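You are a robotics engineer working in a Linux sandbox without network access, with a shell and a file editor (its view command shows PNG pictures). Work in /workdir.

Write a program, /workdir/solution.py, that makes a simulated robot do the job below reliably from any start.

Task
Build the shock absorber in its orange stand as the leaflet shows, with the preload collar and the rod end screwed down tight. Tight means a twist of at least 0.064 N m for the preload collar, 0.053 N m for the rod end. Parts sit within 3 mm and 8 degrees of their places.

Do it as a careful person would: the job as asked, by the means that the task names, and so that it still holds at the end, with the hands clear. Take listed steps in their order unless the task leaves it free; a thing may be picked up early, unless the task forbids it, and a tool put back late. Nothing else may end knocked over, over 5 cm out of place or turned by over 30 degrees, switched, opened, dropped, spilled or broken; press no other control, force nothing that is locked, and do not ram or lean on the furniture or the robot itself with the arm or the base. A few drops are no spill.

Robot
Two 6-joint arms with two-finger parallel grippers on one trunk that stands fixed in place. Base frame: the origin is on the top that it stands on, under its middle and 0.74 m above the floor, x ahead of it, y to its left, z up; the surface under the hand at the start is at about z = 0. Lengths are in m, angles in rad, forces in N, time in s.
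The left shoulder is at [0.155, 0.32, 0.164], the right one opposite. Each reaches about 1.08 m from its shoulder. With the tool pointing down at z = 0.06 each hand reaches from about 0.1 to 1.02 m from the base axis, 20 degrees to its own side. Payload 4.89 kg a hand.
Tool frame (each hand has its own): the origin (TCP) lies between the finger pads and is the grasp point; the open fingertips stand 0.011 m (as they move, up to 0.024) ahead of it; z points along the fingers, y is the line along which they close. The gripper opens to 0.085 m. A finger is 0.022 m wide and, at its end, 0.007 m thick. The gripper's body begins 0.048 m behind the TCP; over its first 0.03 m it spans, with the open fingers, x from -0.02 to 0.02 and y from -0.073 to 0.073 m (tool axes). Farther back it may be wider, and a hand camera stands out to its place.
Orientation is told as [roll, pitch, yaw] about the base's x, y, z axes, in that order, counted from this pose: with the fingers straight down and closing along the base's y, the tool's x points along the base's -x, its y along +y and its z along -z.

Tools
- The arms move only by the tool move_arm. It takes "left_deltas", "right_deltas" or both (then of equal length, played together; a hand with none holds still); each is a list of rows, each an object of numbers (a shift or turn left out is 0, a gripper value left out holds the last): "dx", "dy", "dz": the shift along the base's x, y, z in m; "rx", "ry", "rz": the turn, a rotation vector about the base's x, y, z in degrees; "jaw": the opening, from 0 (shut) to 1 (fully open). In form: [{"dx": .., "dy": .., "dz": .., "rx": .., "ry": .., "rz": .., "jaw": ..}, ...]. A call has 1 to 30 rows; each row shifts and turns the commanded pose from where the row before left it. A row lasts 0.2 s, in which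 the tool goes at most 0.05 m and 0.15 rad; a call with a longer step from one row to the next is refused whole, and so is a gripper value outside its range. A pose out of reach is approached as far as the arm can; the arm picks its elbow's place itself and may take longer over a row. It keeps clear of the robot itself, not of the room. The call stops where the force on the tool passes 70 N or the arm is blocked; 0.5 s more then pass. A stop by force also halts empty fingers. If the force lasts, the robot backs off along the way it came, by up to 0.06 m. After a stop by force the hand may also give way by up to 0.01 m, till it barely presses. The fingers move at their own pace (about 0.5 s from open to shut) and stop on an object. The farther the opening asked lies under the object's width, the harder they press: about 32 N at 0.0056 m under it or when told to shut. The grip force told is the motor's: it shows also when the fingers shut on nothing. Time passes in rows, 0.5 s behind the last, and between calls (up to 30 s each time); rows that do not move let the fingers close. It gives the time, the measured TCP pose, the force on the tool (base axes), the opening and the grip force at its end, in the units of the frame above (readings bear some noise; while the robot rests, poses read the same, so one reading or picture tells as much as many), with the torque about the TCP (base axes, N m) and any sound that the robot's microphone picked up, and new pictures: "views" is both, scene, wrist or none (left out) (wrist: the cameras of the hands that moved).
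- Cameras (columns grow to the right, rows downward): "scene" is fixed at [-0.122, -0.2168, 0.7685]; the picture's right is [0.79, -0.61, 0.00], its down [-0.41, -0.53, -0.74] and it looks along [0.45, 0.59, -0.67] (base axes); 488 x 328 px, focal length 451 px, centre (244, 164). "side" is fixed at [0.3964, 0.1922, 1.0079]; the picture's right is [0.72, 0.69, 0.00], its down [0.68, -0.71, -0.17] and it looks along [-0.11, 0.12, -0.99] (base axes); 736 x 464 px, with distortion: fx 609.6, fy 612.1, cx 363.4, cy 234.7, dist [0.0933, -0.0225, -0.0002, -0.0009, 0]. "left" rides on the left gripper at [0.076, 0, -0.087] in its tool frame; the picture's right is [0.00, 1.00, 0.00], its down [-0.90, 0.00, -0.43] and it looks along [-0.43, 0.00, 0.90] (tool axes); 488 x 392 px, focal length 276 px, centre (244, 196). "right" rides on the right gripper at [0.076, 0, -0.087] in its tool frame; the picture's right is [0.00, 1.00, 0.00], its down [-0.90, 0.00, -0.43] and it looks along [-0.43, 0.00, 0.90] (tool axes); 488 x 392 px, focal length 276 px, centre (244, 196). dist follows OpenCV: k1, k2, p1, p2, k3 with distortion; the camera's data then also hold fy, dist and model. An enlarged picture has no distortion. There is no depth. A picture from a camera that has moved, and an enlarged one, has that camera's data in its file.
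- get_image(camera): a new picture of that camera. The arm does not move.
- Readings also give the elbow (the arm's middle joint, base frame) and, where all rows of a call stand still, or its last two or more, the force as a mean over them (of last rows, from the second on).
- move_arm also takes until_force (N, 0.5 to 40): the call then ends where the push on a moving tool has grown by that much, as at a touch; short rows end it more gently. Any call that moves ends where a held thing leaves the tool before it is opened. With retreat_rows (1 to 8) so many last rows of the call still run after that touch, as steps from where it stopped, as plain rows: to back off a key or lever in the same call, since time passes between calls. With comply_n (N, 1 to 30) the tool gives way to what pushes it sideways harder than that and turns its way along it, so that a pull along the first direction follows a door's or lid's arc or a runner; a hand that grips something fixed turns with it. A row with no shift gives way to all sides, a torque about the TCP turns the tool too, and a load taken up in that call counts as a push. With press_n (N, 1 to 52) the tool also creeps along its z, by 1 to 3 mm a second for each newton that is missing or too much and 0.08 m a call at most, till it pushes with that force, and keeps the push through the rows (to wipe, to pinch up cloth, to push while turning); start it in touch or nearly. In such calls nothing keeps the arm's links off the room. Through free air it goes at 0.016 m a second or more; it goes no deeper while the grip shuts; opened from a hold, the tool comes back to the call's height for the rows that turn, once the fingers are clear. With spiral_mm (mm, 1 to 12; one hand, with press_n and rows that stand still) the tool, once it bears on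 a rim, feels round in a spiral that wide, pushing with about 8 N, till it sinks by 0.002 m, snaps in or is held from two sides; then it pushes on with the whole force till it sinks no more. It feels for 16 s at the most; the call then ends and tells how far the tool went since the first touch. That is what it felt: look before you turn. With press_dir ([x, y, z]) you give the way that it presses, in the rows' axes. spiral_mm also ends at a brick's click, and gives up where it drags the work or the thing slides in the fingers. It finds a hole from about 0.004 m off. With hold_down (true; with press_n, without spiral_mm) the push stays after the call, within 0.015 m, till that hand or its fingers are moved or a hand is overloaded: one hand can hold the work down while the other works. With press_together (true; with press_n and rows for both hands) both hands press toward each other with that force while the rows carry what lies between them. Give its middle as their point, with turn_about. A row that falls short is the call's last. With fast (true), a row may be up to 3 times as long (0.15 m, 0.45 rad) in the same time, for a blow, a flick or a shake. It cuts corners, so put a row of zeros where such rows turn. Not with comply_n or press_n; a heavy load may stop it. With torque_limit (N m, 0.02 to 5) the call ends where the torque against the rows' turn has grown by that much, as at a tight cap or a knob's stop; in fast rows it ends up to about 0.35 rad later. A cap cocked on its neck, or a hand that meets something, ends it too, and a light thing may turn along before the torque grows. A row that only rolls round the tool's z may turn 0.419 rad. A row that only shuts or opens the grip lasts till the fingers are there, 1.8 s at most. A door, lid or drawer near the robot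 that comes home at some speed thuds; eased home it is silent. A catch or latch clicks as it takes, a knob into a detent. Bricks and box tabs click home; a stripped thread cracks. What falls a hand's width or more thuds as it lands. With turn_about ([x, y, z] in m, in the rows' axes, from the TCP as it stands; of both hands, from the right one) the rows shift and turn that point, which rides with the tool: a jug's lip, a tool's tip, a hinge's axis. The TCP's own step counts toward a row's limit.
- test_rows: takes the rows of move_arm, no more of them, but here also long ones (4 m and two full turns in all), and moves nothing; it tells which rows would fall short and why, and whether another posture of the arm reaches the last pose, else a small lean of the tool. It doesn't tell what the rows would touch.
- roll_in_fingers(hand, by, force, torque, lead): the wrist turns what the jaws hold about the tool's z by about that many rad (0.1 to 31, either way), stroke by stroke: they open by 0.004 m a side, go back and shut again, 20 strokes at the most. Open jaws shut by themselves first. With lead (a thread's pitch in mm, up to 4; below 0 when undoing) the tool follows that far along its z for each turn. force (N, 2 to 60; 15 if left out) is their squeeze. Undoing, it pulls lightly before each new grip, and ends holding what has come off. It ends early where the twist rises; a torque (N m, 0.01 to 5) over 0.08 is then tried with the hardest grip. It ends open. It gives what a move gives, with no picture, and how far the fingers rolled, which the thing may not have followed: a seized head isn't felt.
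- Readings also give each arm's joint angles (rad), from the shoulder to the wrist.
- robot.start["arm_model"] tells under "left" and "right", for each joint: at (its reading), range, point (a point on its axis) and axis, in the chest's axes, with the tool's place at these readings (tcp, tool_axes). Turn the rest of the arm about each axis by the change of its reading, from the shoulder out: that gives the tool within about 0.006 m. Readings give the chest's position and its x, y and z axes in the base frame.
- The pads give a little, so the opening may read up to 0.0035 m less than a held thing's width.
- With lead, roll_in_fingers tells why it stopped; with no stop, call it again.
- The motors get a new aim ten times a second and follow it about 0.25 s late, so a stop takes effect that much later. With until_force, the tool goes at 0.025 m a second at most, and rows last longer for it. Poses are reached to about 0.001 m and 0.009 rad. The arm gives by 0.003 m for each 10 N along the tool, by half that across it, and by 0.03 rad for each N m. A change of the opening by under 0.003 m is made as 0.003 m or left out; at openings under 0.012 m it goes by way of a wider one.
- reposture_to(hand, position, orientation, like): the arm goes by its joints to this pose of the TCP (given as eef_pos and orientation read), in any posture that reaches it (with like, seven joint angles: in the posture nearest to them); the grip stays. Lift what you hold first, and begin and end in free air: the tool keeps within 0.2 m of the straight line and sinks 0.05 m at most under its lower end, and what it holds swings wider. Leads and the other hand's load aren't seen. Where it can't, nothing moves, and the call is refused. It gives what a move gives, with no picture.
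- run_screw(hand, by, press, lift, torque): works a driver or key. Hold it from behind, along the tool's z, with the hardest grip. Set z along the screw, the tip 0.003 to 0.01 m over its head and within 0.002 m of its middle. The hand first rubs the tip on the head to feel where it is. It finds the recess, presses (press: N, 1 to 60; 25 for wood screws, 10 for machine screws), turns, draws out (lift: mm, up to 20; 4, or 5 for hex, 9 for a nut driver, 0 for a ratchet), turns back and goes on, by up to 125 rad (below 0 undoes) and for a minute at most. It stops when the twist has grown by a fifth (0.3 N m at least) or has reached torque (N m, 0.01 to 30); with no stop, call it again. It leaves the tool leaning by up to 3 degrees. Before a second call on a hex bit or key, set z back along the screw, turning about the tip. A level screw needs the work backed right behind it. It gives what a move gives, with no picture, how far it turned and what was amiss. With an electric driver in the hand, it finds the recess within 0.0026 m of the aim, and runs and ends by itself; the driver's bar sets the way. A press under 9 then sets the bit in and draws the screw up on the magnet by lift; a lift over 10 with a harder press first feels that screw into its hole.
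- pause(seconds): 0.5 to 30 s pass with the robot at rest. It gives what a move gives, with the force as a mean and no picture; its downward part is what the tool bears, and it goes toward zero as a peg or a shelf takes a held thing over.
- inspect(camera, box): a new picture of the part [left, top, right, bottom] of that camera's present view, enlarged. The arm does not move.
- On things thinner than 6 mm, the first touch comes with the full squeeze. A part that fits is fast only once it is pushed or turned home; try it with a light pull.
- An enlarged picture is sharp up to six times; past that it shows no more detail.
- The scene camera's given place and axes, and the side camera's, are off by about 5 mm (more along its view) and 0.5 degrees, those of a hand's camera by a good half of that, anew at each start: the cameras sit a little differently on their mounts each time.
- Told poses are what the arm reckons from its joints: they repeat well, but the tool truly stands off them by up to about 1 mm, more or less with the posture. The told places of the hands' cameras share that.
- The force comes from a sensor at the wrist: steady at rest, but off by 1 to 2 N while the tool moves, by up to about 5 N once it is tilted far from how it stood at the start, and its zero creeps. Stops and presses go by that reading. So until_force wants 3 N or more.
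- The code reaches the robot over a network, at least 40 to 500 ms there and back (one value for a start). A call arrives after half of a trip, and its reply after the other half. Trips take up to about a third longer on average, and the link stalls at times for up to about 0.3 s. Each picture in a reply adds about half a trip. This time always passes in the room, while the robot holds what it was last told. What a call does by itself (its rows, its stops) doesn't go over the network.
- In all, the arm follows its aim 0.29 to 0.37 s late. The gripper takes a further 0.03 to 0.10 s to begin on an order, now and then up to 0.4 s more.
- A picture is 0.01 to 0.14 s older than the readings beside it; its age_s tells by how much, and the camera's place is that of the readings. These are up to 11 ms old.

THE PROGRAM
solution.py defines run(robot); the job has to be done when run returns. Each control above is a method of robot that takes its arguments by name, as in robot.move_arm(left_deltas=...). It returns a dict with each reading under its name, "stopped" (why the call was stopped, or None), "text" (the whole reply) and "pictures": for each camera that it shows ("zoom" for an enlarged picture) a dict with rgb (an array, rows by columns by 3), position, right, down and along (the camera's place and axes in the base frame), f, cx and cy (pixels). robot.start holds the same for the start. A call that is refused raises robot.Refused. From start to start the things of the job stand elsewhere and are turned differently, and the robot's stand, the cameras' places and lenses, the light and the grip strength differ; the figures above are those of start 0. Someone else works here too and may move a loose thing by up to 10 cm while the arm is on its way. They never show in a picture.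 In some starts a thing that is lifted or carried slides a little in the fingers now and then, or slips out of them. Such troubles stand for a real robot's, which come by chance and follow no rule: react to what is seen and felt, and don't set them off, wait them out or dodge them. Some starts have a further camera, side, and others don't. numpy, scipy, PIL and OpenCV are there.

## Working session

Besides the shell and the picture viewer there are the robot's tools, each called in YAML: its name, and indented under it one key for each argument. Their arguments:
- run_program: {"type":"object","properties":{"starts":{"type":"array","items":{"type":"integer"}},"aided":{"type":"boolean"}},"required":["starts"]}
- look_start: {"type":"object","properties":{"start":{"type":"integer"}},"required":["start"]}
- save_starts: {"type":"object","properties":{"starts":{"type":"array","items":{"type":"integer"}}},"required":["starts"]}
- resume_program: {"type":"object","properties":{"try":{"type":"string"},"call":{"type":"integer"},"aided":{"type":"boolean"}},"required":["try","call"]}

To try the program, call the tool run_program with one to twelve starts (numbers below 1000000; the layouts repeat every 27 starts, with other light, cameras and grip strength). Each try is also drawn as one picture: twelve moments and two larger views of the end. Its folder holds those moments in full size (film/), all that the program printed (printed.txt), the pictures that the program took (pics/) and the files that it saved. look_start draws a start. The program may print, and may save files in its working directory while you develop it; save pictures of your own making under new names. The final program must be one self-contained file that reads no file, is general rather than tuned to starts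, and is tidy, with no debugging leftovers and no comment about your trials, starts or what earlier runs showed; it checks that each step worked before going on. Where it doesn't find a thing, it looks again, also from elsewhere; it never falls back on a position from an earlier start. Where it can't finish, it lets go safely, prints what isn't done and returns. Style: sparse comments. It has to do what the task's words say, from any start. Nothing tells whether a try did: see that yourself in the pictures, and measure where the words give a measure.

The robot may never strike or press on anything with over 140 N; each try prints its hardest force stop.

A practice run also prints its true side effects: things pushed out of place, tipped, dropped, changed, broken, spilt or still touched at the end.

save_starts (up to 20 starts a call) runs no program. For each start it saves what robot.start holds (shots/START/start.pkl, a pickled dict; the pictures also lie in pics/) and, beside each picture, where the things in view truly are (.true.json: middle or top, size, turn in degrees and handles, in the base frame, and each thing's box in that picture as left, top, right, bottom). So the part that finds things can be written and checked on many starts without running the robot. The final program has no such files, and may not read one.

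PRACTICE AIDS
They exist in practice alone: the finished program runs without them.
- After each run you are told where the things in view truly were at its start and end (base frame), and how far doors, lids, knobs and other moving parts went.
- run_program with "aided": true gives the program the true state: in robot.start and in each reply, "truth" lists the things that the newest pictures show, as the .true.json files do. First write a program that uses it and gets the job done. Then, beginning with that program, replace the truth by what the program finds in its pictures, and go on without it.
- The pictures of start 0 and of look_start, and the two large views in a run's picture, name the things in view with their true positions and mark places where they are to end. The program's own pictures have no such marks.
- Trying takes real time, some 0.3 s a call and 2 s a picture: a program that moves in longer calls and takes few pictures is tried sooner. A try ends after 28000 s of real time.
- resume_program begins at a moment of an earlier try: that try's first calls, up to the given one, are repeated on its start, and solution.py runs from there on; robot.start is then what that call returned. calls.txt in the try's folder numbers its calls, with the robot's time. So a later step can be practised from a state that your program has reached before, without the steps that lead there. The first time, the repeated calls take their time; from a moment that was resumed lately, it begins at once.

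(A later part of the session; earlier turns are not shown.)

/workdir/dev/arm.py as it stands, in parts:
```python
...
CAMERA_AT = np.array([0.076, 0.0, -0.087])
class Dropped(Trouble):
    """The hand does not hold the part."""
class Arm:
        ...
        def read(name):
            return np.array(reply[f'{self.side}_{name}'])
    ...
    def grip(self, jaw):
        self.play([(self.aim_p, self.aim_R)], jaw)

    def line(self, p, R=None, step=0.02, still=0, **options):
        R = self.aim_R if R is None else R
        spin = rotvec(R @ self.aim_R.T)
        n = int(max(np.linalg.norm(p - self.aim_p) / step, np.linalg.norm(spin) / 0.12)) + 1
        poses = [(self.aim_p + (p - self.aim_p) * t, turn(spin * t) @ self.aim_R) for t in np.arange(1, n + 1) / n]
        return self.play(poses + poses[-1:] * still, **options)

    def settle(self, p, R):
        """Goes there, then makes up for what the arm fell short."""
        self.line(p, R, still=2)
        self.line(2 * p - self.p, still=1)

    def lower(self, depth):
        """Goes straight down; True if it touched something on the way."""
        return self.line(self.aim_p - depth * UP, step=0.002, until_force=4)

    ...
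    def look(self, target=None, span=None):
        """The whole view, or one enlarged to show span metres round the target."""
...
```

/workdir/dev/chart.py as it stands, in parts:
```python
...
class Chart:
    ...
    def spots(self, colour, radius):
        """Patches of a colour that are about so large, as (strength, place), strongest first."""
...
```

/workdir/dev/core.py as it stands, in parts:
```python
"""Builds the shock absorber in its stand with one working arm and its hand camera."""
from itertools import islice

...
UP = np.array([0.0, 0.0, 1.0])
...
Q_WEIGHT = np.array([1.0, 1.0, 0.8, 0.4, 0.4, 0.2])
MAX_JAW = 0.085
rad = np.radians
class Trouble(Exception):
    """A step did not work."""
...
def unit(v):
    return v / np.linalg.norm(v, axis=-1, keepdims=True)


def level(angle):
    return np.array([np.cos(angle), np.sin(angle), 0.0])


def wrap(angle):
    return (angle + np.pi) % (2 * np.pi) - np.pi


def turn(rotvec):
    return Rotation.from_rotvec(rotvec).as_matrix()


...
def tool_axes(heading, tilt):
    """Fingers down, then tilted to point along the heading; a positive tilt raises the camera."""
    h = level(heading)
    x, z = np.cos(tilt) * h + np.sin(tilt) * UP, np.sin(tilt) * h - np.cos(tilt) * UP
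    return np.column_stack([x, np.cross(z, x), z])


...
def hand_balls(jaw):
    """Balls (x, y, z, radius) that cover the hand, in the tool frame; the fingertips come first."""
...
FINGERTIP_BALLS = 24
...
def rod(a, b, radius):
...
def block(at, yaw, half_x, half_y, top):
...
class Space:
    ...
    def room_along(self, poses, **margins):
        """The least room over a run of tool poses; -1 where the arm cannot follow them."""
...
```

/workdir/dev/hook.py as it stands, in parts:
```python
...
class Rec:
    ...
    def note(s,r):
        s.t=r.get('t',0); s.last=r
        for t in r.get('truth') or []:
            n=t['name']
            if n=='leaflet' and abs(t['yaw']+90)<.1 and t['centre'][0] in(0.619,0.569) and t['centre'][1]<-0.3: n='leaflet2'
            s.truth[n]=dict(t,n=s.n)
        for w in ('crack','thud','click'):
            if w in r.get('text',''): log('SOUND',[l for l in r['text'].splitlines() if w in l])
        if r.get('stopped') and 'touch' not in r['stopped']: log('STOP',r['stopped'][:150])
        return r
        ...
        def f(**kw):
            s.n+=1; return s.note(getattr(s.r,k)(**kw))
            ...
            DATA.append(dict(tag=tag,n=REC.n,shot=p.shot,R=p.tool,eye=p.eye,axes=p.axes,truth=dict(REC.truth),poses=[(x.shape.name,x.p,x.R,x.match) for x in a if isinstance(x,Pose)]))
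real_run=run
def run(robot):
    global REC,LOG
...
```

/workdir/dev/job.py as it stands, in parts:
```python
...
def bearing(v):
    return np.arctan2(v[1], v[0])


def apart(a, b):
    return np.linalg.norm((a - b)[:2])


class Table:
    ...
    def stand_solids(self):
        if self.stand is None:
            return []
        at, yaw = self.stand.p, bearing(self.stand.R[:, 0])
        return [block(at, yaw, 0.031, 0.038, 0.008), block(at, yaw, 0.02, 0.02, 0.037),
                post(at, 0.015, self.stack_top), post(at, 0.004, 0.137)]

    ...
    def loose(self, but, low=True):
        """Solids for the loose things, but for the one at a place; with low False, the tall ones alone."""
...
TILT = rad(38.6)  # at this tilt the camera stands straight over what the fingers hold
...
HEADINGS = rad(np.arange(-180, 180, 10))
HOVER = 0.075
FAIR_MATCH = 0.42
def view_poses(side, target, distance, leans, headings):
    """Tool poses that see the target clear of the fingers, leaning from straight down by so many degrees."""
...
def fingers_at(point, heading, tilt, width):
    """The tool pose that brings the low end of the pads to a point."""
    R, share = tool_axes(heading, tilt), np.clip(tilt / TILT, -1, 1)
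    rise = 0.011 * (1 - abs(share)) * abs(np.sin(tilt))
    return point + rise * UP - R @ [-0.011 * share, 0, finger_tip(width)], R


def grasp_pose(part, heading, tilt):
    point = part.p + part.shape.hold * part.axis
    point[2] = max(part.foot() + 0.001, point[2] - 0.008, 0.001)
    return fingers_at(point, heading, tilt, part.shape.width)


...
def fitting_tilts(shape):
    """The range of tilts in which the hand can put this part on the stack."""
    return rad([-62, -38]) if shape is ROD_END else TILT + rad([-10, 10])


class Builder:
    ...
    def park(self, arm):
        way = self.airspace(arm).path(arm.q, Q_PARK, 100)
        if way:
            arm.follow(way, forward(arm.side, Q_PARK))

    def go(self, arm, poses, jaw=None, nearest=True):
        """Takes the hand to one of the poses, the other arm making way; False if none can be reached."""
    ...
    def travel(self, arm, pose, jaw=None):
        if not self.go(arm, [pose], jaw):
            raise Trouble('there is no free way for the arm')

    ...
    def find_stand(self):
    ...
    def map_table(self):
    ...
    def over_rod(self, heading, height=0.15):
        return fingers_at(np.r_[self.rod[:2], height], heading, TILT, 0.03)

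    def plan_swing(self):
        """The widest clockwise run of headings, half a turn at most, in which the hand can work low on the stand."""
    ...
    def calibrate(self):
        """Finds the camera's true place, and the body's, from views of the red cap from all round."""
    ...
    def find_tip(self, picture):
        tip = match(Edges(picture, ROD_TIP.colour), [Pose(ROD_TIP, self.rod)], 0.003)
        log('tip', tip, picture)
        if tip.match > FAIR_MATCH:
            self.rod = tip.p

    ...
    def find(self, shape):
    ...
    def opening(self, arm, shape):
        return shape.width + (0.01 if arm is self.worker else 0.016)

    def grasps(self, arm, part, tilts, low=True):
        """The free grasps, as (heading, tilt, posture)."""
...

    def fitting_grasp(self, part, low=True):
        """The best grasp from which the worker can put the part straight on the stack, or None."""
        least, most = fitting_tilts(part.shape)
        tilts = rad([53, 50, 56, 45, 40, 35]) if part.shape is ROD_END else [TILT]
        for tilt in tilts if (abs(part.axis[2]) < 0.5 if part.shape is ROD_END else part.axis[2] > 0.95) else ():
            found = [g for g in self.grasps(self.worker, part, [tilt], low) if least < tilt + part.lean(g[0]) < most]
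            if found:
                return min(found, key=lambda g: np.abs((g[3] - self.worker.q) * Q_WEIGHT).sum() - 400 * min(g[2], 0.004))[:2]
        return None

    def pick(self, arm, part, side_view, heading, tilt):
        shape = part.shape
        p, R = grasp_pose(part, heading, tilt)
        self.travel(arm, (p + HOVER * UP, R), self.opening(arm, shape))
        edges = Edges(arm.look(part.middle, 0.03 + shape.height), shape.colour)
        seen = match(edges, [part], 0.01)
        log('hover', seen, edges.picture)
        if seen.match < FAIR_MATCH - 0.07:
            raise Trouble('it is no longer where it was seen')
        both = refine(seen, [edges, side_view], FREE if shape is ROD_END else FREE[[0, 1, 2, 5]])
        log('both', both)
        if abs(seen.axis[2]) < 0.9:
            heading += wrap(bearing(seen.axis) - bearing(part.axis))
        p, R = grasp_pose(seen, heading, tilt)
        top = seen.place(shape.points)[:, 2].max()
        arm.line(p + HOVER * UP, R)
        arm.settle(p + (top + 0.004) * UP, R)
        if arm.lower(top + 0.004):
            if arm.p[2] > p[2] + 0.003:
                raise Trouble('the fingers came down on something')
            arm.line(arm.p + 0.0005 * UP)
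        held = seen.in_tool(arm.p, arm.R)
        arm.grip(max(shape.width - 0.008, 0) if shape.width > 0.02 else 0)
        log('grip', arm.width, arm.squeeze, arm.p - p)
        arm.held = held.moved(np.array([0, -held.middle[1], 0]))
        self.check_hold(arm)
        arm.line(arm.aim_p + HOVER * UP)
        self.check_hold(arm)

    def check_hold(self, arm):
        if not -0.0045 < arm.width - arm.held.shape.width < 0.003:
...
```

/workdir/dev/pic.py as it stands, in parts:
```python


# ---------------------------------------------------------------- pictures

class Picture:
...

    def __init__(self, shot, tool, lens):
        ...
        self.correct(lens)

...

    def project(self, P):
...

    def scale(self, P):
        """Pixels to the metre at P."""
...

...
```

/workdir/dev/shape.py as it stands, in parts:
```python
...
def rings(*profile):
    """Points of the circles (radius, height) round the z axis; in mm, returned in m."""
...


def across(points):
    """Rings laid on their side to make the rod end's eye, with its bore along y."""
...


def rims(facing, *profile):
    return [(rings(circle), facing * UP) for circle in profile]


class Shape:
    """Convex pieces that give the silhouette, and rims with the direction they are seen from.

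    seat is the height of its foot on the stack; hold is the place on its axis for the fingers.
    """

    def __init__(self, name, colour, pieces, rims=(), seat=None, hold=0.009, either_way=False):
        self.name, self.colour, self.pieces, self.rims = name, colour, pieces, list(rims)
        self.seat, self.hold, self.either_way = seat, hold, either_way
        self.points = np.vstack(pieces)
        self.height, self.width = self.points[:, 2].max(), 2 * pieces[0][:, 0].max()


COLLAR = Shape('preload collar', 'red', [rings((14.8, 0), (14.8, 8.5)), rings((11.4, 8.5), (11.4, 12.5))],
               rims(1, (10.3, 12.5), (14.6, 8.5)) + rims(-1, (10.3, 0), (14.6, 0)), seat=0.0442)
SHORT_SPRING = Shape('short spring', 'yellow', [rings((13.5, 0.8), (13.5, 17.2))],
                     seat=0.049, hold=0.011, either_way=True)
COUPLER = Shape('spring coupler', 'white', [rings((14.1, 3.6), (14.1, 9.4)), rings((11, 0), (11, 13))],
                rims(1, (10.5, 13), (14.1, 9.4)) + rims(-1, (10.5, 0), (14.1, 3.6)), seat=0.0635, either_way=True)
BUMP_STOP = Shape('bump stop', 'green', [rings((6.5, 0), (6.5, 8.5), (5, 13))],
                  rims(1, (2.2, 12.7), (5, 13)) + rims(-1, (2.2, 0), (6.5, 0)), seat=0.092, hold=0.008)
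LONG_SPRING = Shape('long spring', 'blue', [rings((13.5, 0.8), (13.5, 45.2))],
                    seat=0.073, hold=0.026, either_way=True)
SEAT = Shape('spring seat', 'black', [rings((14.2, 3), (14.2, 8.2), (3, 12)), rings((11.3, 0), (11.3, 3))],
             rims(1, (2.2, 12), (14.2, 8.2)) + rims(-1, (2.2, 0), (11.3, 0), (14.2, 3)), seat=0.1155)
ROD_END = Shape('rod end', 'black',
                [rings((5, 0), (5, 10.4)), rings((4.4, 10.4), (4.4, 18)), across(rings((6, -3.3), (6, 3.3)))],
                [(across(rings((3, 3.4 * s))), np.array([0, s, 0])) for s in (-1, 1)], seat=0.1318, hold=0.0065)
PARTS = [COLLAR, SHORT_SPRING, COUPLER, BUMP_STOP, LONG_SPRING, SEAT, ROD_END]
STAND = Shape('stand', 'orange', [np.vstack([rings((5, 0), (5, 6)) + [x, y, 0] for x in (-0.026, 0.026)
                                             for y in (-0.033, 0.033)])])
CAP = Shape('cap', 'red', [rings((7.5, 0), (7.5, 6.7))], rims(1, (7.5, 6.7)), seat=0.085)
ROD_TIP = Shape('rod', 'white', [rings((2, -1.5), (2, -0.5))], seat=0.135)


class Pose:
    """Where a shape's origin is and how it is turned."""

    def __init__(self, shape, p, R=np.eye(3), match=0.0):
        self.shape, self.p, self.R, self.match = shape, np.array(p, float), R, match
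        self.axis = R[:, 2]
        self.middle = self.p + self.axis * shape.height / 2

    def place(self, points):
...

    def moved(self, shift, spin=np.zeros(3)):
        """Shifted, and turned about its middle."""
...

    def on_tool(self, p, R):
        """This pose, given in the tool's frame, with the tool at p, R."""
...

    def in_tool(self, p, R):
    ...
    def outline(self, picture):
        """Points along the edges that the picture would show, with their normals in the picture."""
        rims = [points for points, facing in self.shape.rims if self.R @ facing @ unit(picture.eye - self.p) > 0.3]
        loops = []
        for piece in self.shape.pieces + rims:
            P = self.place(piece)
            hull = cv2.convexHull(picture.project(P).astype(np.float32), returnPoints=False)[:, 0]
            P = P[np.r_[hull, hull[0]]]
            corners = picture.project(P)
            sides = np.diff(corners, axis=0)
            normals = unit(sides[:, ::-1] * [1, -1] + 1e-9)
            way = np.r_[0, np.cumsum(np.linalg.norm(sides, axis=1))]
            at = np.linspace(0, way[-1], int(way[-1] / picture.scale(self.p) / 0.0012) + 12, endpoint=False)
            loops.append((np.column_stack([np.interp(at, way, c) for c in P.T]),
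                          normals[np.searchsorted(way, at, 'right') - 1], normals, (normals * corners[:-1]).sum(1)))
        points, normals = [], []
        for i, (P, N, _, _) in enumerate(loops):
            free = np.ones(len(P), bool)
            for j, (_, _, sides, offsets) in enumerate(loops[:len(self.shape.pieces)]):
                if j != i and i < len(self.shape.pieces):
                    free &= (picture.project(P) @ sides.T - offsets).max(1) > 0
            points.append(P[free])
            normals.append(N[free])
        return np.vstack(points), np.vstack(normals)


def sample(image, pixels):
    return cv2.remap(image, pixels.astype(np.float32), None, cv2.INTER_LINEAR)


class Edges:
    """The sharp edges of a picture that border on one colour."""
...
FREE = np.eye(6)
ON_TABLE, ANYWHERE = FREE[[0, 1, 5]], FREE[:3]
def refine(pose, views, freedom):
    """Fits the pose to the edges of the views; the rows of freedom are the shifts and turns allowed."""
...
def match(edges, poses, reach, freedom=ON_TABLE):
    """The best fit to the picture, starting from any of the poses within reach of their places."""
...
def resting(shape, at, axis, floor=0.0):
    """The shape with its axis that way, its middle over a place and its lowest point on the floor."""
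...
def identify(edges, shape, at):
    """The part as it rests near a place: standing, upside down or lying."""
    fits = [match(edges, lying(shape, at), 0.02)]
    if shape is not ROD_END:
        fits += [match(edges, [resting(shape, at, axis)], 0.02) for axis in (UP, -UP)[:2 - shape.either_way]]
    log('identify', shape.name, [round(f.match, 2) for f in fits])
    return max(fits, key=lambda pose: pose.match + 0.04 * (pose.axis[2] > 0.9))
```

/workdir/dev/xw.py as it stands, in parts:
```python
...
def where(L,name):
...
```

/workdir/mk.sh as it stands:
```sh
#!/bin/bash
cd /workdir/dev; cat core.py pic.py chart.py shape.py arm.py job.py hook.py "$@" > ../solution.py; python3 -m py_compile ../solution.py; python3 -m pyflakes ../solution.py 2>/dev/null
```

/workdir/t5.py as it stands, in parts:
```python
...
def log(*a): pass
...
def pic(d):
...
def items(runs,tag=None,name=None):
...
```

```bash
cd /workdir && python3 - <<'E'
s=open('dev/shape.py').read()
old=s[s.index("def rims(facing"):s.index("class Pose:")]
new='''class Shape:
    """Convex pieces that give the silhouette, the two rims of a bore, and other rims seen from above or below.

    seat is the height of its foot on the stack; hold is the place on its axis for the fingers.
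    """

    def __init__(self, name, colour, pieces, bore=(), above=(), below=(), seat=0.0, hold=0.009, either_way=False):
        self.name, self.colour, self.pieces, self.bore = name, colour, pieces, bore
        self.rims = [(rings(c), UP) for c in above] + [(rings(c), -UP) for c in below]
        self.seat, self.hold, self.either_way = seat, hold, either_way
        self.points = np.vstack(pieces)
        self.height, self.width = self.points[:, 2].max(), 2 * pieces[0][:, 0].max()


def bore(radius, low, high):
    return [rings((radius, low)), rings((radius, high))]


def spring(name, colour, length, **rest):
    return Shape(name, colour, [rings((12.3, 0), (13.3, 1), (13.3, length - 1), (12.3, length))],
                 bore(11.3, 1, length - 1), either_way=True, **rest)


COLLAR = Shape('preload collar', 'red', [rings((14.8, 0), (14.8, 8.5)), rings((11.4, 8.5), (11.4, 12.5))],
               bore(10.3, 0, 12.5), [(14.6, 8.5)], [(14.6, 0)], seat=0.0442)
SHORT_SPRING = spring('short spring', 'yellow', 18, seat=0.049, hold=0.011)
COUPLER = Shape('spring coupler', 'white', [rings((14.2, 3.6), (14.2, 9.4)), rings((11, 0), (11, 13))],
                bore(10.5, 0, 13), [(14.2, 9.4)], [(14.2, 3.6)], seat=0.0635, either_way=True)
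BUMP_STOP = Shape('bump stop', 'green', [rings((6.5, 0), (6.5, 8.5), (5, 13))],
                  bore(2.2, 0, 12.7), [(5, 13)], [(6.5, 0)], seat=0.092, hold=0.008)
LONG_SPRING = spring('long spring', 'blue', 46, seat=0.073, hold=0.026)
SEAT = Shape('spring seat', 'black', [rings((14.2, 3), (14.2, 8.2), (3, 12)), rings((11.3, 0), (11.3, 3))],
             bore(2.2, 0, 12), [(14.2, 8.2)], [(11.3, 0), (14.2, 3)], seat=0.1155)
ROD_END = Shape('rod end', 'black',
                [rings((5, 0), (5, 10.4)), rings((4.4, 10.4), (4.4, 18)), across(rings((6, -3.3), (6, 3.3)))],
                [across(rim) for rim in bore(3, -3.4, 3.4)], seat=0.1318, hold=0.0065)
PARTS = [COLLAR, SHORT_SPRING, COUPLER, BUMP_STOP, LONG_SPRING, SEAT, ROD_END]
STAND = Shape('stand', 'orange', [np.vstack([rings((5, 0), (5, 6)) + [x, y, 0] for x in (-0.025, 0.025)
                                             for y in (-0.037, 0.037)])])
CAP = Shape('cap', 'red', [rings((7.5, 0), (7.5, 6.7))], above=[(7.5, 6.7)], seat=0.085)
ROD_TIP = Shape('rod', 'white', [rings((2, -1.5), (2, -0.5))], seat=0.135)


class Loop:
    """The convex outline of some points in a picture, as evenly spread points with their normals."""

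    def __init__(self, picture, P):
        hull = cv2.convexHull(picture.project(P).astype(np.float32), returnPoints=False)[:, 0]
        P = P[np.r_[hull, hull[0]]]
        corners = picture.project(P)
        sides = np.diff(corners, axis=0)
        self.sides = unit(sides[:, ::-1] * [1, -1] + 1e-9)
        self.offsets = (self.sides * corners[:-1]).sum(1)
        way = np.r_[0, np.cumsum(np.linalg.norm(sides, axis=1))]
        at = np.linspace(0, way[-1], int(way[-1] / picture.scale(P[0]) / 0.0012) + 12, endpoint=False)
        self.points = np.column_stack([np.interp(at, way, c) for c in P.T])
        self.pixels, self.normals = picture.project(self.points), self.sides[np.searchsorted(way, at, 'right') - 1]
        self.shown = np.ones(len(at), bool)

    def covers(self, other):
        return (other.pixels @ self.sides.T - self.offsets).max(1) < 0


'''
s=s.replace(old,new)
old=s[s.index("        rims = [points for points, facing"):s.index("def sample(")]
new='''        shape, to_eye = self.shape, unit(picture.eye - self.middle) @ self.R
        loops = [Loop(picture, self.place(piece)) for piece in shape.pieces]
        for loop, other in permutations(loops, 2):
            loop.shown &= ~other.covers(loop)
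        loops += [Loop(picture, self.place(rim)) for rim, facing in shape.rims if facing @ to_eye > 0.3]
        facing = unit(shape.bore[1][0] - shape.bore[0][0]) @ to_eye if shape.bore else 0
        if abs(facing) > 0.3:
            far, near = (Loop(picture, self.place(rim)) for rim in shape.bore[::1 if facing > 0 else -1])
            far.shown = near.covers(far) & (shape is not ROD_END)
            loops += [near, far]
        return np.vstack([p.points[p.shown] for p in loops]), np.vstack([p.normals[p.shown] for p in loops])


'''
s=s.replace(old,new)
open('dev/shape.py','w').write(s)
s=open('dev/core.py').read()
s=s.replace("import islice","import islice, permutations")
open('dev/core.py','w').write(s)
s=open('dev/arm.py').read()
s=s.replace('''    def lower(self, depth):
        """Goes straight down; True if it touched something on the way."""
        return self.line(self.aim_p - depth * UP, step=0.002, until_force=4)''','''    def lower(self, depth, force=4):
        """Goes straight down; True if it touched something on the way."""
        return self.line(self.aim_p - depth * UP, step=0.002, until_force=force)

    def rise_to(self, height, step=0.02):
        self.line(self.aim_p + max(height - self.aim_p[2], 0) * UP, step=step)''')
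open('dev/arm.py','w').write(s)

s=open('dev/job.py').read()
s=s.replace("block(at, yaw, 0.031, 0.038, 0.008)","block(at, yaw, 0.03, 0.042, 0.007)")
old=s[s.index("    def fitting_grasp(self"):]
new='''    def fitting_grasp(self, part, low=True):
        """The best grasp from which the worker can put the part straight on the stack, or None."""
        arm, (least, most) = self.worker, fitting_tilts(part.shape)
        for tilt in rad([53, 50, 56, 45, 40, 35]) if part.shape is ROD_END else [TILT] * int(part.axis[2] > 0.95):
            found = [g for g in self.grasps(arm, part, [tilt], low) if least < tilt + part.lean(g[0]) < most]
            if found:
                heading = min(found, key=lambda g: np.abs((g[3] - arm.q) * Q_WEIGHT).sum() - 400 * min(g[2], 0.004))[0]
                return arm, heading, tilt, None
        return None

    def shifting_grasp(self, part, low=True):
        """A grasp by either arm for moving the part into the open, with the tilt that sets it down most nearly upright."""
        options = []
        for arm in (self.worker, self.other(self.worker)):
            for heading, tilt, room, _ in self.grasps(arm, part, rad([56, 50, 44, 25, 0, -25, -36, -44]), low):
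                lean = 0 if part.shape is ROD_END or part.axis[2] > 0.8 else part.lean(heading)
                if part.axis[2] < -0.8:
                    lean = -np.sign(tilt) * (np.pi - np.sign(tilt) * wrap(part.lean(heading) - np.pi))
                end = np.clip(tilt + lean, rad(-52), rad(56))
                left = abs(tilt + lean - end)
                if abs(end - tilt) < rad(75):
                    end, left = tilt, abs(lean)
                cost = left + 0.05 * (abs(tilt - 0.3) + abs(end)) + 0.2 * (arm is not self.worker) - 20 * min(room, 0.004)
                options.append((cost, arm, heading, tilt, end))
            if options and min(o[0] for o in options) < 0.2:
                break
        return min(options, key=lambda option: option[0])[1:] if options else None

    def pick(self, arm, part, side_view, heading, tilt):
        shape = part.shape
        p, R = grasp_pose(part, heading, tilt)
        self.travel(arm, (p + HOVER * UP, R), self.opening(arm, shape))
        edges = Edges(arm.look(part.middle, 0.03 + shape.height), shape.colour)
        seen = match(edges, [part], 0.01)
        log('hover', seen, edges.picture)
        if seen.match < FAIR_MATCH - 0.07:
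            raise Trouble('it is no longer where it was seen')
        both = refine(seen, [edges, side_view], FREE)
        log('both', both)
        if abs(seen.axis[2]) < 0.9:
            heading += wrap(bearing(seen.axis) - bearing(part.axis))
        p, R = grasp_pose(seen, heading, tilt)
        arm.line(p + HOVER * UP, R)
        self.take(arm, seen, p, R)
        arm.line(arm.aim_p + HOVER * UP)
        self.check_hold(arm)

    def take(self, arm, part, p, R):
        """Comes down round the part and shuts the fingers on it."""
        clear = np.ptp(part.place(part.shape.points)[:, 2]) + 0.004
        arm.settle(p + clear * UP, R)
        if arm.lower(clear):
            if arm.p[2] > p[2] + 0.003:
                raise Trouble('the fingers came down on something')
            arm.line(arm.p + 0.0005 * UP)
        held = part.in_tool(arm.p, arm.R)
        arm.held = held.moved(np.array([0, -held.middle[1], 0]))
        arm.grip(part.shape.width - 0.008 if part.shape.width > 0.02 else 0)
        log('grip', arm.width, arm.squeeze, arm.p - p)
        self.check_hold(arm)

    def check_hold(self, arm):
        if not -0.0045 < arm.width - arm.held.shape.width < 0.003:
            arm.held = None
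            raise Dropped('the fingers do not hold it')

    def release(self, arm):
        shape, arm.held = arm.held.shape, None
        arm.grip(self.opening(arm, shape))

    def set_down(self, arm, tilt):
        """Puts the held part on an open place from which the worker can go on with it."""
        table, shape, balls = self.table, arm.held.shape, hand_balls(arm.width)
        solids = table.stand_solids() + table.loose(arm.p)
        space = self.space(arm, solids, self.opening(arm, shape))
        places = [table.stand.p + r * level(a) for r in (0.11, 0.15, 0.19) for a in HEADINGS[::2]]
        places = [at for at in places if min(s(at) for s in solids + space.solids + space.robot_solids) > 0.05]
        margins = np.where(np.arange(len(balls)) < FINGERTIP_BALLS, 0.001, 0.006)
        for at in sorted(places, key=lambda at: apart(at, arm.p)):
            for heading in sorted(HEADINGS[::2], key=lambda h: -level(h + np.pi / 2) @ arm.R[:, 1] * -1):
                R = tool_axes(heading, tilt)
                part = arm.held.on_tool(np.zeros(3), R)
                p = at - part.middle
                p[2] = -min(part.foot(), (balls[:, :3] @ R[2] - balls[:, 3] - margins).min())
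                if space.room_along([(p + z * UP, R) for z in (0, 0.03, HOVER)], hand=0.005, floor=-0.01) <= 0:
                    continue
                rest = resting(shape, at, UP if part.axis[2] > 0.7 else part.axis)
                if not (self.fitting_grasp(rest) if shape is ROD_END or rest.axis[2] > 0.7 else True):
                    continue
                if self.go(arm, [(p + HOVER * UP, R)]):
                    log('set down', at, np.degrees([heading, tilt]), part.axis, p[2] + part.foot())
                    arm.line(p + 0.012 * UP)
                    arm.lower(0.012)
                    self.release(arm)
                    arm.line(arm.aim_p + HOVER * UP, step=0.01)
                    table.spots[shape] = [(1.0, at)]
                    return
        raise Trouble('there is no open place to set it down')

    def fetch(self, shape):
        """Picks the part up for the stack, or else moves or turns it to make that possible; True if it is held."""
        part, side_view = self.find(shape)
        for low in (True, False):
            grasp = self.fitting_grasp(part, low) or self.shifting_grasp(part, low)
            if grasp:
                arm, heading, tilt, end = grasp
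                log('grasp', arm.side, low, np.degrees([heading, tilt]), end and np.degrees(end))
                self.pick(arm, part, side_view, heading, tilt)
                if end is not None:
                    self.set_down(arm, end)
                return end is None
        raise Trouble('the fingers cannot get round it')

    # on the stack

    def measure_held(self, arm):
        """Sees where the part now sits in the fingers."""
        self.check_hold(arm)
        part = arm.held.on_tool(arm.p, arm.R)
        edges = Edges(arm.look(part.middle, 0.045), part.shape.colour)
        shifts, spins = np.split(np.kron(np.eye(2), edges.picture.axes.T), 2)
        seen = match(edges, [part], 0.008, np.vstack([shifts, spins[2:] if part.shape is ROD_END else spins[:2]]))
        log('held', seen, edges.picture, part)
        if seen.match > FAIR_MATCH - 0.07:
            arm.held = seen.in_tool(arm.p, arm.R)

    def upright_pose(self, point, heading):
        """The tool pose that holds the part upright with its foot at a point."""
        held = self.worker.held
        R = tool_axes(heading, np.arctan2(held.axis[0], -held.axis[2]))
        R = turn(np.cross(R @ held.axis, UP)) @ R
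        return point - R @ held.p, R

    def thread(self, heading):
        """Lowers the held part over the rod until it rests on the stack, and lets it go."""
        arm, shape = self.worker, self.worker.held.shape
        self.travel(arm, self.upright_pose(self.rod + 0.03 * UP, heading))
        if shape is ROD_END:
            nudges, play = [d * level(heading) for d in (0, 0, 0.002, -0.002, 0.004, -0.004)], 0.0017
        else:
            nudges, play = [0 * UP] * 2 + [0.0009 * level(heading + a) for a in rad([0, 180, 90, 270])], 0.007
        for nudge in nudges:
            arm.line(*self.upright_pose(self.rod + 0.012 * UP, heading), still=2)
            self.measure_held(arm)
            arm.settle(*self.upright_pose(self.rod + nudge + 0.008 * UP, heading))
            touched = arm.lower(self.rod[2] + 0.008 - shape.seat + (0.003 if shape is ROD_END else 0.008))
            foot = arm.held.on_tool(arm.p, arm.R).p
            log('lowered', touched, foot - self.rod * [1, 1, 0], shape.seat, arm.force)
            slides_home = shape in (BUMP_STOP, SEAT) and foot[2] < self.rod[2] - 0.007
            if touched and (foot[2] < shape.seat + play or slides_home):
                self.release(arm)
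                if shape is ROD_END:
                    arm.line(arm.aim_p - 0.05 * arm.aim_R[:, 2])
                arm.rise_to(0.165)
                return
            arm.line(arm.aim_p + (self.rod[2] + 0.012 - foot[2]) * UP, step=0.006)
        raise Trouble('it would not go over the rod')

    def on_stack(self, shape):
        """The part's pose on the rod, or None if it is not there."""
        arm = self.worker
        if shape is ROD_END:
            foot = np.r_[self.rod[:2], shape.seat - 0.0007 * self.turns]
            poses = view_poses(arm.side, foot + 0.013 * UP, 0.2, [60], HEADINGS[::3])
            if not self.go(arm, [(p, R) for p, R in poses if abs((p + R @ CAMERA_AT - foot) @ level(self.bore)) > 0.1], MAX_JAW):
                raise Trouble('the top of the rod cannot be seen')
            picture = arm.look(foot + 0.013 * UP, 0.05)
            guesses = [Pose(shape, foot, turn((self.bore + np.pi / 2 + a) * UP)) for a in rad(np.arange(-90, 90, 15))]
            seen = match(Edges(picture, shape.colour), guesses, 0.004, np.vstack([[np.r_[picture.axes[:, 0] * [1, 1, 0], 0, 0, 0]], FREE[[2, 5]]]))
        else:
            self.travel(arm, self.over_rod(self.heading, 0.16), 0.05)
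            picture = arm.look(self.rod, 0.04)
            guesses = [Pose(shape, np.r_[self.rod[:2], z]) for z in np.arange(shape.seat - 0.004, 0.137, 0.004)]
            seen = match(Edges(picture, shape.colour), guesses, 0.003, ANYWHERE)
            self.find_tip(picture)
        log('stack', seen, picture)
        log('side', side_look(self, shape))
        return seen if seen.match > FAIR_MATCH else None

    def tighten_collar(self):
        """Screws the collar down in swings of the tilted hand until the twist rises and stays."""
        arm, first, last = self.worker, self.heading + self.swing / 2, self.heading - self.swing / 2

        def pose(heading):
            return self.over_rod(heading, COLLAR.seat + 0.001 - 0.001 * min(self.turns, 4))

        def swing(start, stop, **options):
            return arm.play([pose(h) for h in np.linspace(start, stop, int(abs(stop - start) / 0.13) + 2)[1:]], **options)

        self.travel(arm, self.over_rod(first), 0.04)
        arm.line(*pose(first), step=0.01, until_force=8)
        stops = 0
        for _ in range(int(6 * 2 * np.pi / self.swing)):
            arm.grip(COLLAR.width - 0.008)
            if abs(arm.width - COLLAR.width) > 0.003:
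                raise Trouble('the fingers did not close on the collar')
            stopped = swing(first, last, torque_limit=0.15)
            reached = last + wrap(bearing(arm.R[:, 0]) - last - 1) + 1
            self.turns += (first - reached) / 2 / np.pi
            log('collar', round(self.turns, 2), stopped, arm.moment, arm.force, arm.squeeze)
            arm.grip(0.04)
            stops = stops + 1 if stopped else 0
            if stops >= 2 and self.turns > 3.5:
                log('probe', probe(self, swing, first, last, reached))
                arm.rise_to(0.165)
                return
            swing(reached, first)
        raise Trouble('the collar did not come tight')

    def rod_end_heading(self):
        """A heading for setting the rod end down, such that its eye comes parallel as it comes tight."""
        arm = self.worker
        space = self.space(arm, [], load=arm.held)
        for turns in sorted(np.arange(0.25, 0.6, 0.02), key=lambda t: abs(t - 0.42)):
            for half in (0, np.pi):
                heading = self.eye_heading + 2 * np.pi * turns + half
                p, R = self.upright_pose(self.rod, heading)
                if space.room_along([(p + z * UP, R) for z in (-0.005, 0.04)] + [(p - 0.05 * R[:, 2], R)]) > 0:
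                    log('rod end heading', turns, np.degrees(heading))
                    return heading
        raise Trouble('there is no room to set the rod end on the rod')

    def tighten_rod_end(self):
        """Turns the rod end by the flats of its eye, stopping only where the eye is parallel to the lower one."""
        arm = self.worker

        def pose(heading, lift=0.0):
            return fingers_at(np.r_[self.rod[:2], 0.15 + lift - 0.0007 * min(self.turns, 6.5)], heading, 0, 0.007)

        def swing(start, stop, step):
            arm.play([pose(h) for h in np.linspace(start, stop, int(abs(stop - start) / step) + 2)[1:]])

        space = self.space(arm, [], 0.022)
        ends = self.eye_heading + rad([90, -90])
        end = max(ends, key=lambda e: space.room_along([pose(e + a) for a in np.linspace(0, np.pi, 13)]))
        start = end + (self.bore + np.pi / 2 - end) % np.pi
        self.travel(arm, pose(start, 0.04), 0.022)
        arm.settle(*pose(start, 0.014))
        if arm.lower(0.014):
            raise Trouble('the fingers came down on the rod end')
        while self.turns < 7.2:
            arm.grip(0)
            if not 0.004 < arm.width < 0.009:
                raise Trouble('the fingers did not close on the eye')
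            self.turns += (start - end) / 2 / np.pi
            swing(start, end, 0.3 if self.turns < 5.9 else 0.12)
            twist, width = arm.moment[2], arm.width
            arm.grip(0.022)
            twist, self.bore = twist - arm.moment[2], self.eye_heading
            log('rod end', round(self.turns, 2), round(twist, 3), width)
            if twist > 0.08 and self.turns > 5:
                arm.line(*pose(end, 0.05))
                return
            start = end + np.pi
            swing(end, start, 0.4)
        raise Trouble('the rod end did not come tight')

    def recover(self):
        """Gets the hand clear; what it still holds goes back on the table."""
        arm = self.active
        if not arm.held:
            arm.grip(max(arm.jaw, min(arm.width + 0.012, MAX_JAW)))
        arm.rise_to(0.2 if apart(arm.p, self.rod) < 0.05 else 0.1, 0.01)
        if arm.held:
            tilt = np.arctan2(arm.R[2, 0], -arm.R[2, 2])
            self.set_down(arm, rad(53) if arm.held.shape is ROD_END else tilt)

    def fit(self, shape):
        """Puts one part on the stack and, if it has a thread, screws it tight."""
        arm, carried, failed = self.worker, False, False
        self.turns, self.bore = 0.0, self.eye_heading
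        for _ in range(14):
            try:
                if failed:
                    failed = False
                    self.recover()
                part = carried and self.on_stack(shape)
                if part and part.p[2] < shape.seat + 0.005:
                    if shape is COLLAR:
                        self.tighten_collar()
                        self.on_stack(shape)
                    self.table.stack_top = max(self.table.stack_top, shape.seat + shape.height + 0.001)
                    if shape is ROD_END:
                        self.tighten_rod_end()
                        self.on_stack(shape)
                    del self.table.spots[shape]
                    return
                if part and shape is not ROD_END:
                    self.travel(arm, self.over_rod(self.heading, 0.16), self.opening(arm, shape))
                    self.take(arm, part, *grasp_pose(part, self.heading, TILT))
                    arm.rise_to(0.18, 0.006)
                elif not self.fetch(shape):
                    continue
                carried, self.turns = True, 0.0
                if shape is ROD_END:
                    self.bore = self.rod_end_heading()
                self.thread(self.bore if shape is ROD_END else self.heading)
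            except Lost:
                raise
            except Trouble as trouble:
                print(f'{shape.name}: {trouble}; trying again')
                log('TROUBLE', trouble)
                failed = True
        raise Trouble(f'the {shape.name} could not be fitted')

    def build(self):
        self.find_stand()
        stand = self.table.stand
        self.worker = self.arms['left' if stand.p[1] < 0 else 'right']
        self.rod = np.r_[stand.p[:2], ROD_TIP.seat]
        self.map_table()
        self.plan_swing()
        self.calibrate()
        self.eye_heading = bearing(self.table.stand.R[:, 0])
        for shape in PARTS:
            self.fit(shape)
        self.park(self.worker)


def run(robot):
    try:
        Builder(robot).build()
        print('The shock absorber is built.')
    except Trouble as trouble:
        print(f'Not done: {trouble}')
'''
s=s.replace(old,new).replace("key=lambda h: -level(h + np.pi / 2) @ arm.R[:, 1] * -1","key=lambda h: level(h + np.pi / 2) @ arm.R[:, 1]")
open('dev/job.py','w').write(s)
s=open('dev/hook.py').read()
s=s.replace("s.t=r.get('t',0)","s.t=r.get('t',getattr(s,'t',0))").replace("'touch' not in r['stopped']","'as was asked' not in r['stopped']")
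s=s.replace("real_run=run\n",'''def side_look(b,shape):
    if shape is ROD_END: return
    arm=b.worker; at=np.r_[b.rod[:2],shape.seat+shape.height/2]
    if b.go(arm,view_poses(arm.side,at,.22,[55],HEADINGS[::3]),MAX_JAW): log('aside',Pose(shape,np.r_[b.rod[:2],shape.seat]),arm.look(at,.09))
def probe(b,swing,first,last,reached):
    arm=b.worker
    for lim in (.22,.3,.45):
        swing(reached,first); arm.grip(COLLAR.width-.008); st=swing(first,last,torque_limit=lim)
        reached = last + wrap(bearing(arm.R[:, 0]) - last - 1) + 1
        log('   lim',lim,st,np.degrees(first-reached).round(),arm.moment); arm.grip(.04)
real_run=run
''')
open('dev/hook.py','w').write(s)
s=open('dev/shape.py').read()
s=s.replace("[round(f.match, 2) for f in fits]","np.round([f.match for f in fits], 2)")
open('dev/shape.py','w').write(s)
E
./mk.sh; python3 - <<'E'
from t5 import *
print(tool_axes(0,.3))
for d in items('028_*','held,stack,hover'):
    P=pic(d); p=pose(d,len(d['poses'])-1); E=Edges(P,p.shape.colour)
    shifts, spins = np.split(np.kron(np.eye(2), P.axes.T), 2)
    s=match(E,[p],.008,np.vstack([shifts,spins[:2]])); t=d['truth'][p.shape.name]
    print(d['run'],d['n'],d['tag'],p.shape.name,'%.2f'%s.match,((s.middle-t['centre'])*1000).round(1),s.axis.round(3),t['tilt'])
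E
```

```text
[[ 0.9553  0.      0.2955]
 [ 0.     -1.      0.    ]
 [ 0.2955  0.     -0.9553]]
028_start1 32 hover preload collar 0.72 [-0.8  0.3  1. ] [-0.063  0.022  0.998] 0
028_start1 41 held preload collar 0.68 [-0.7  1.2  0.8] [-0.012 -0.04   0.999] 0
028_start1 49 stack preload collar 0.63 [-0.8 -0.1 -1.1] [ 0.009 -0.14   0.99 ] 0
028_start18 33 hover preload collar 0.74 [ 0.5 -0.2  0.8] [-0.047 -0.015  0.999] 0
028_start18 42 held preload collar 0.73 [ 1.1 -0.3  0.1] [-0.062 -0.103  0.993] 0
028_start18 50 stack preload collar 0.61 [ 0.5 -1.1 -0.2] [0.05  0.038 0.998] 0
028_start18 108 stack preload collar 0.68 [ 0.5 -1.  -1.2] [ 0.044 -0.144  0.989] 0
028_start18 113 hover short spring 0.68 [ 0.8 -0.6 -0.6] [0.045 0.011 0.999] 0
028_start18 122 held short spring 0.58 [ 1.4 -0.7 -1. ] [-0.073  0.001  0.997] 0
028_start18 130 stack short spring 0.64 [ 0.4 -0.4 -0.2] [ 0.031 -0.023  0.999] 0
028_start18 135 hover spring coupler 0.88 [ 0.5 -0.7  0.5] [-0.058 -0.027  0.998] 0
028_start18 144 held spring coupler 0.67 [ 0.7 -0.3  0.1] [ 0.042 -0.049  0.998] 0
028_start18 152 stack spring coupler 0.79 [ 0.3 -0.8  1.4] [ 0.022 -0.019  1.   ] 0
028_start18 157 hover bump stop 0.85 [ 0.6 -0.5  0.1] [-0.004 -0.009  1.   ] 0
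028_start18 166 held bump stop 0.73 [ 0.8 -0.7 -0.3] [-0.079 -0.053  0.996] 7
028_start18 172 held bump stop 0.74 [ 0.6  0.2 -0. ] [-0.075 -0.05   0.996] 6
028_start18 178 held bump stop 0.77 [0.9 0.  1.3] [-0.055 -0.04   0.998] 5
028_start18 184 held bump stop 0.76 [ 0.9  0.1 -0.6] [-0.056 -0.043  0.997] 5
028_start18 190 held bump stop 0.74 [ 0.2 -0.1  0.1] [-0.052 -0.039  0.998] 5
028_start18 196 held bump stop 0.74 [ 1.1 -0.8  0.3] [-0.052 -0.041  0.998] 5
```

```bash
cd /workdir && python3 - <<'E'
s=open('dev/job.py').read()
s=s.replace("""        seen = match(edges, [part], 0.008, np.vstack([shifts, spins[2:] if part.shape is ROD_END else spins[:2]]))
""","""        spins = {BUMP_STOP: spins[:2], ROD_END: spins[2:]}.get(part.shape, spins[:0])
        seen = match(edges, [part], 0.008, np.vstack([shifts, spins]))
""")
open('dev/job.py','w').write(s)
E
./mk.sh
```

```text
(no output)
```

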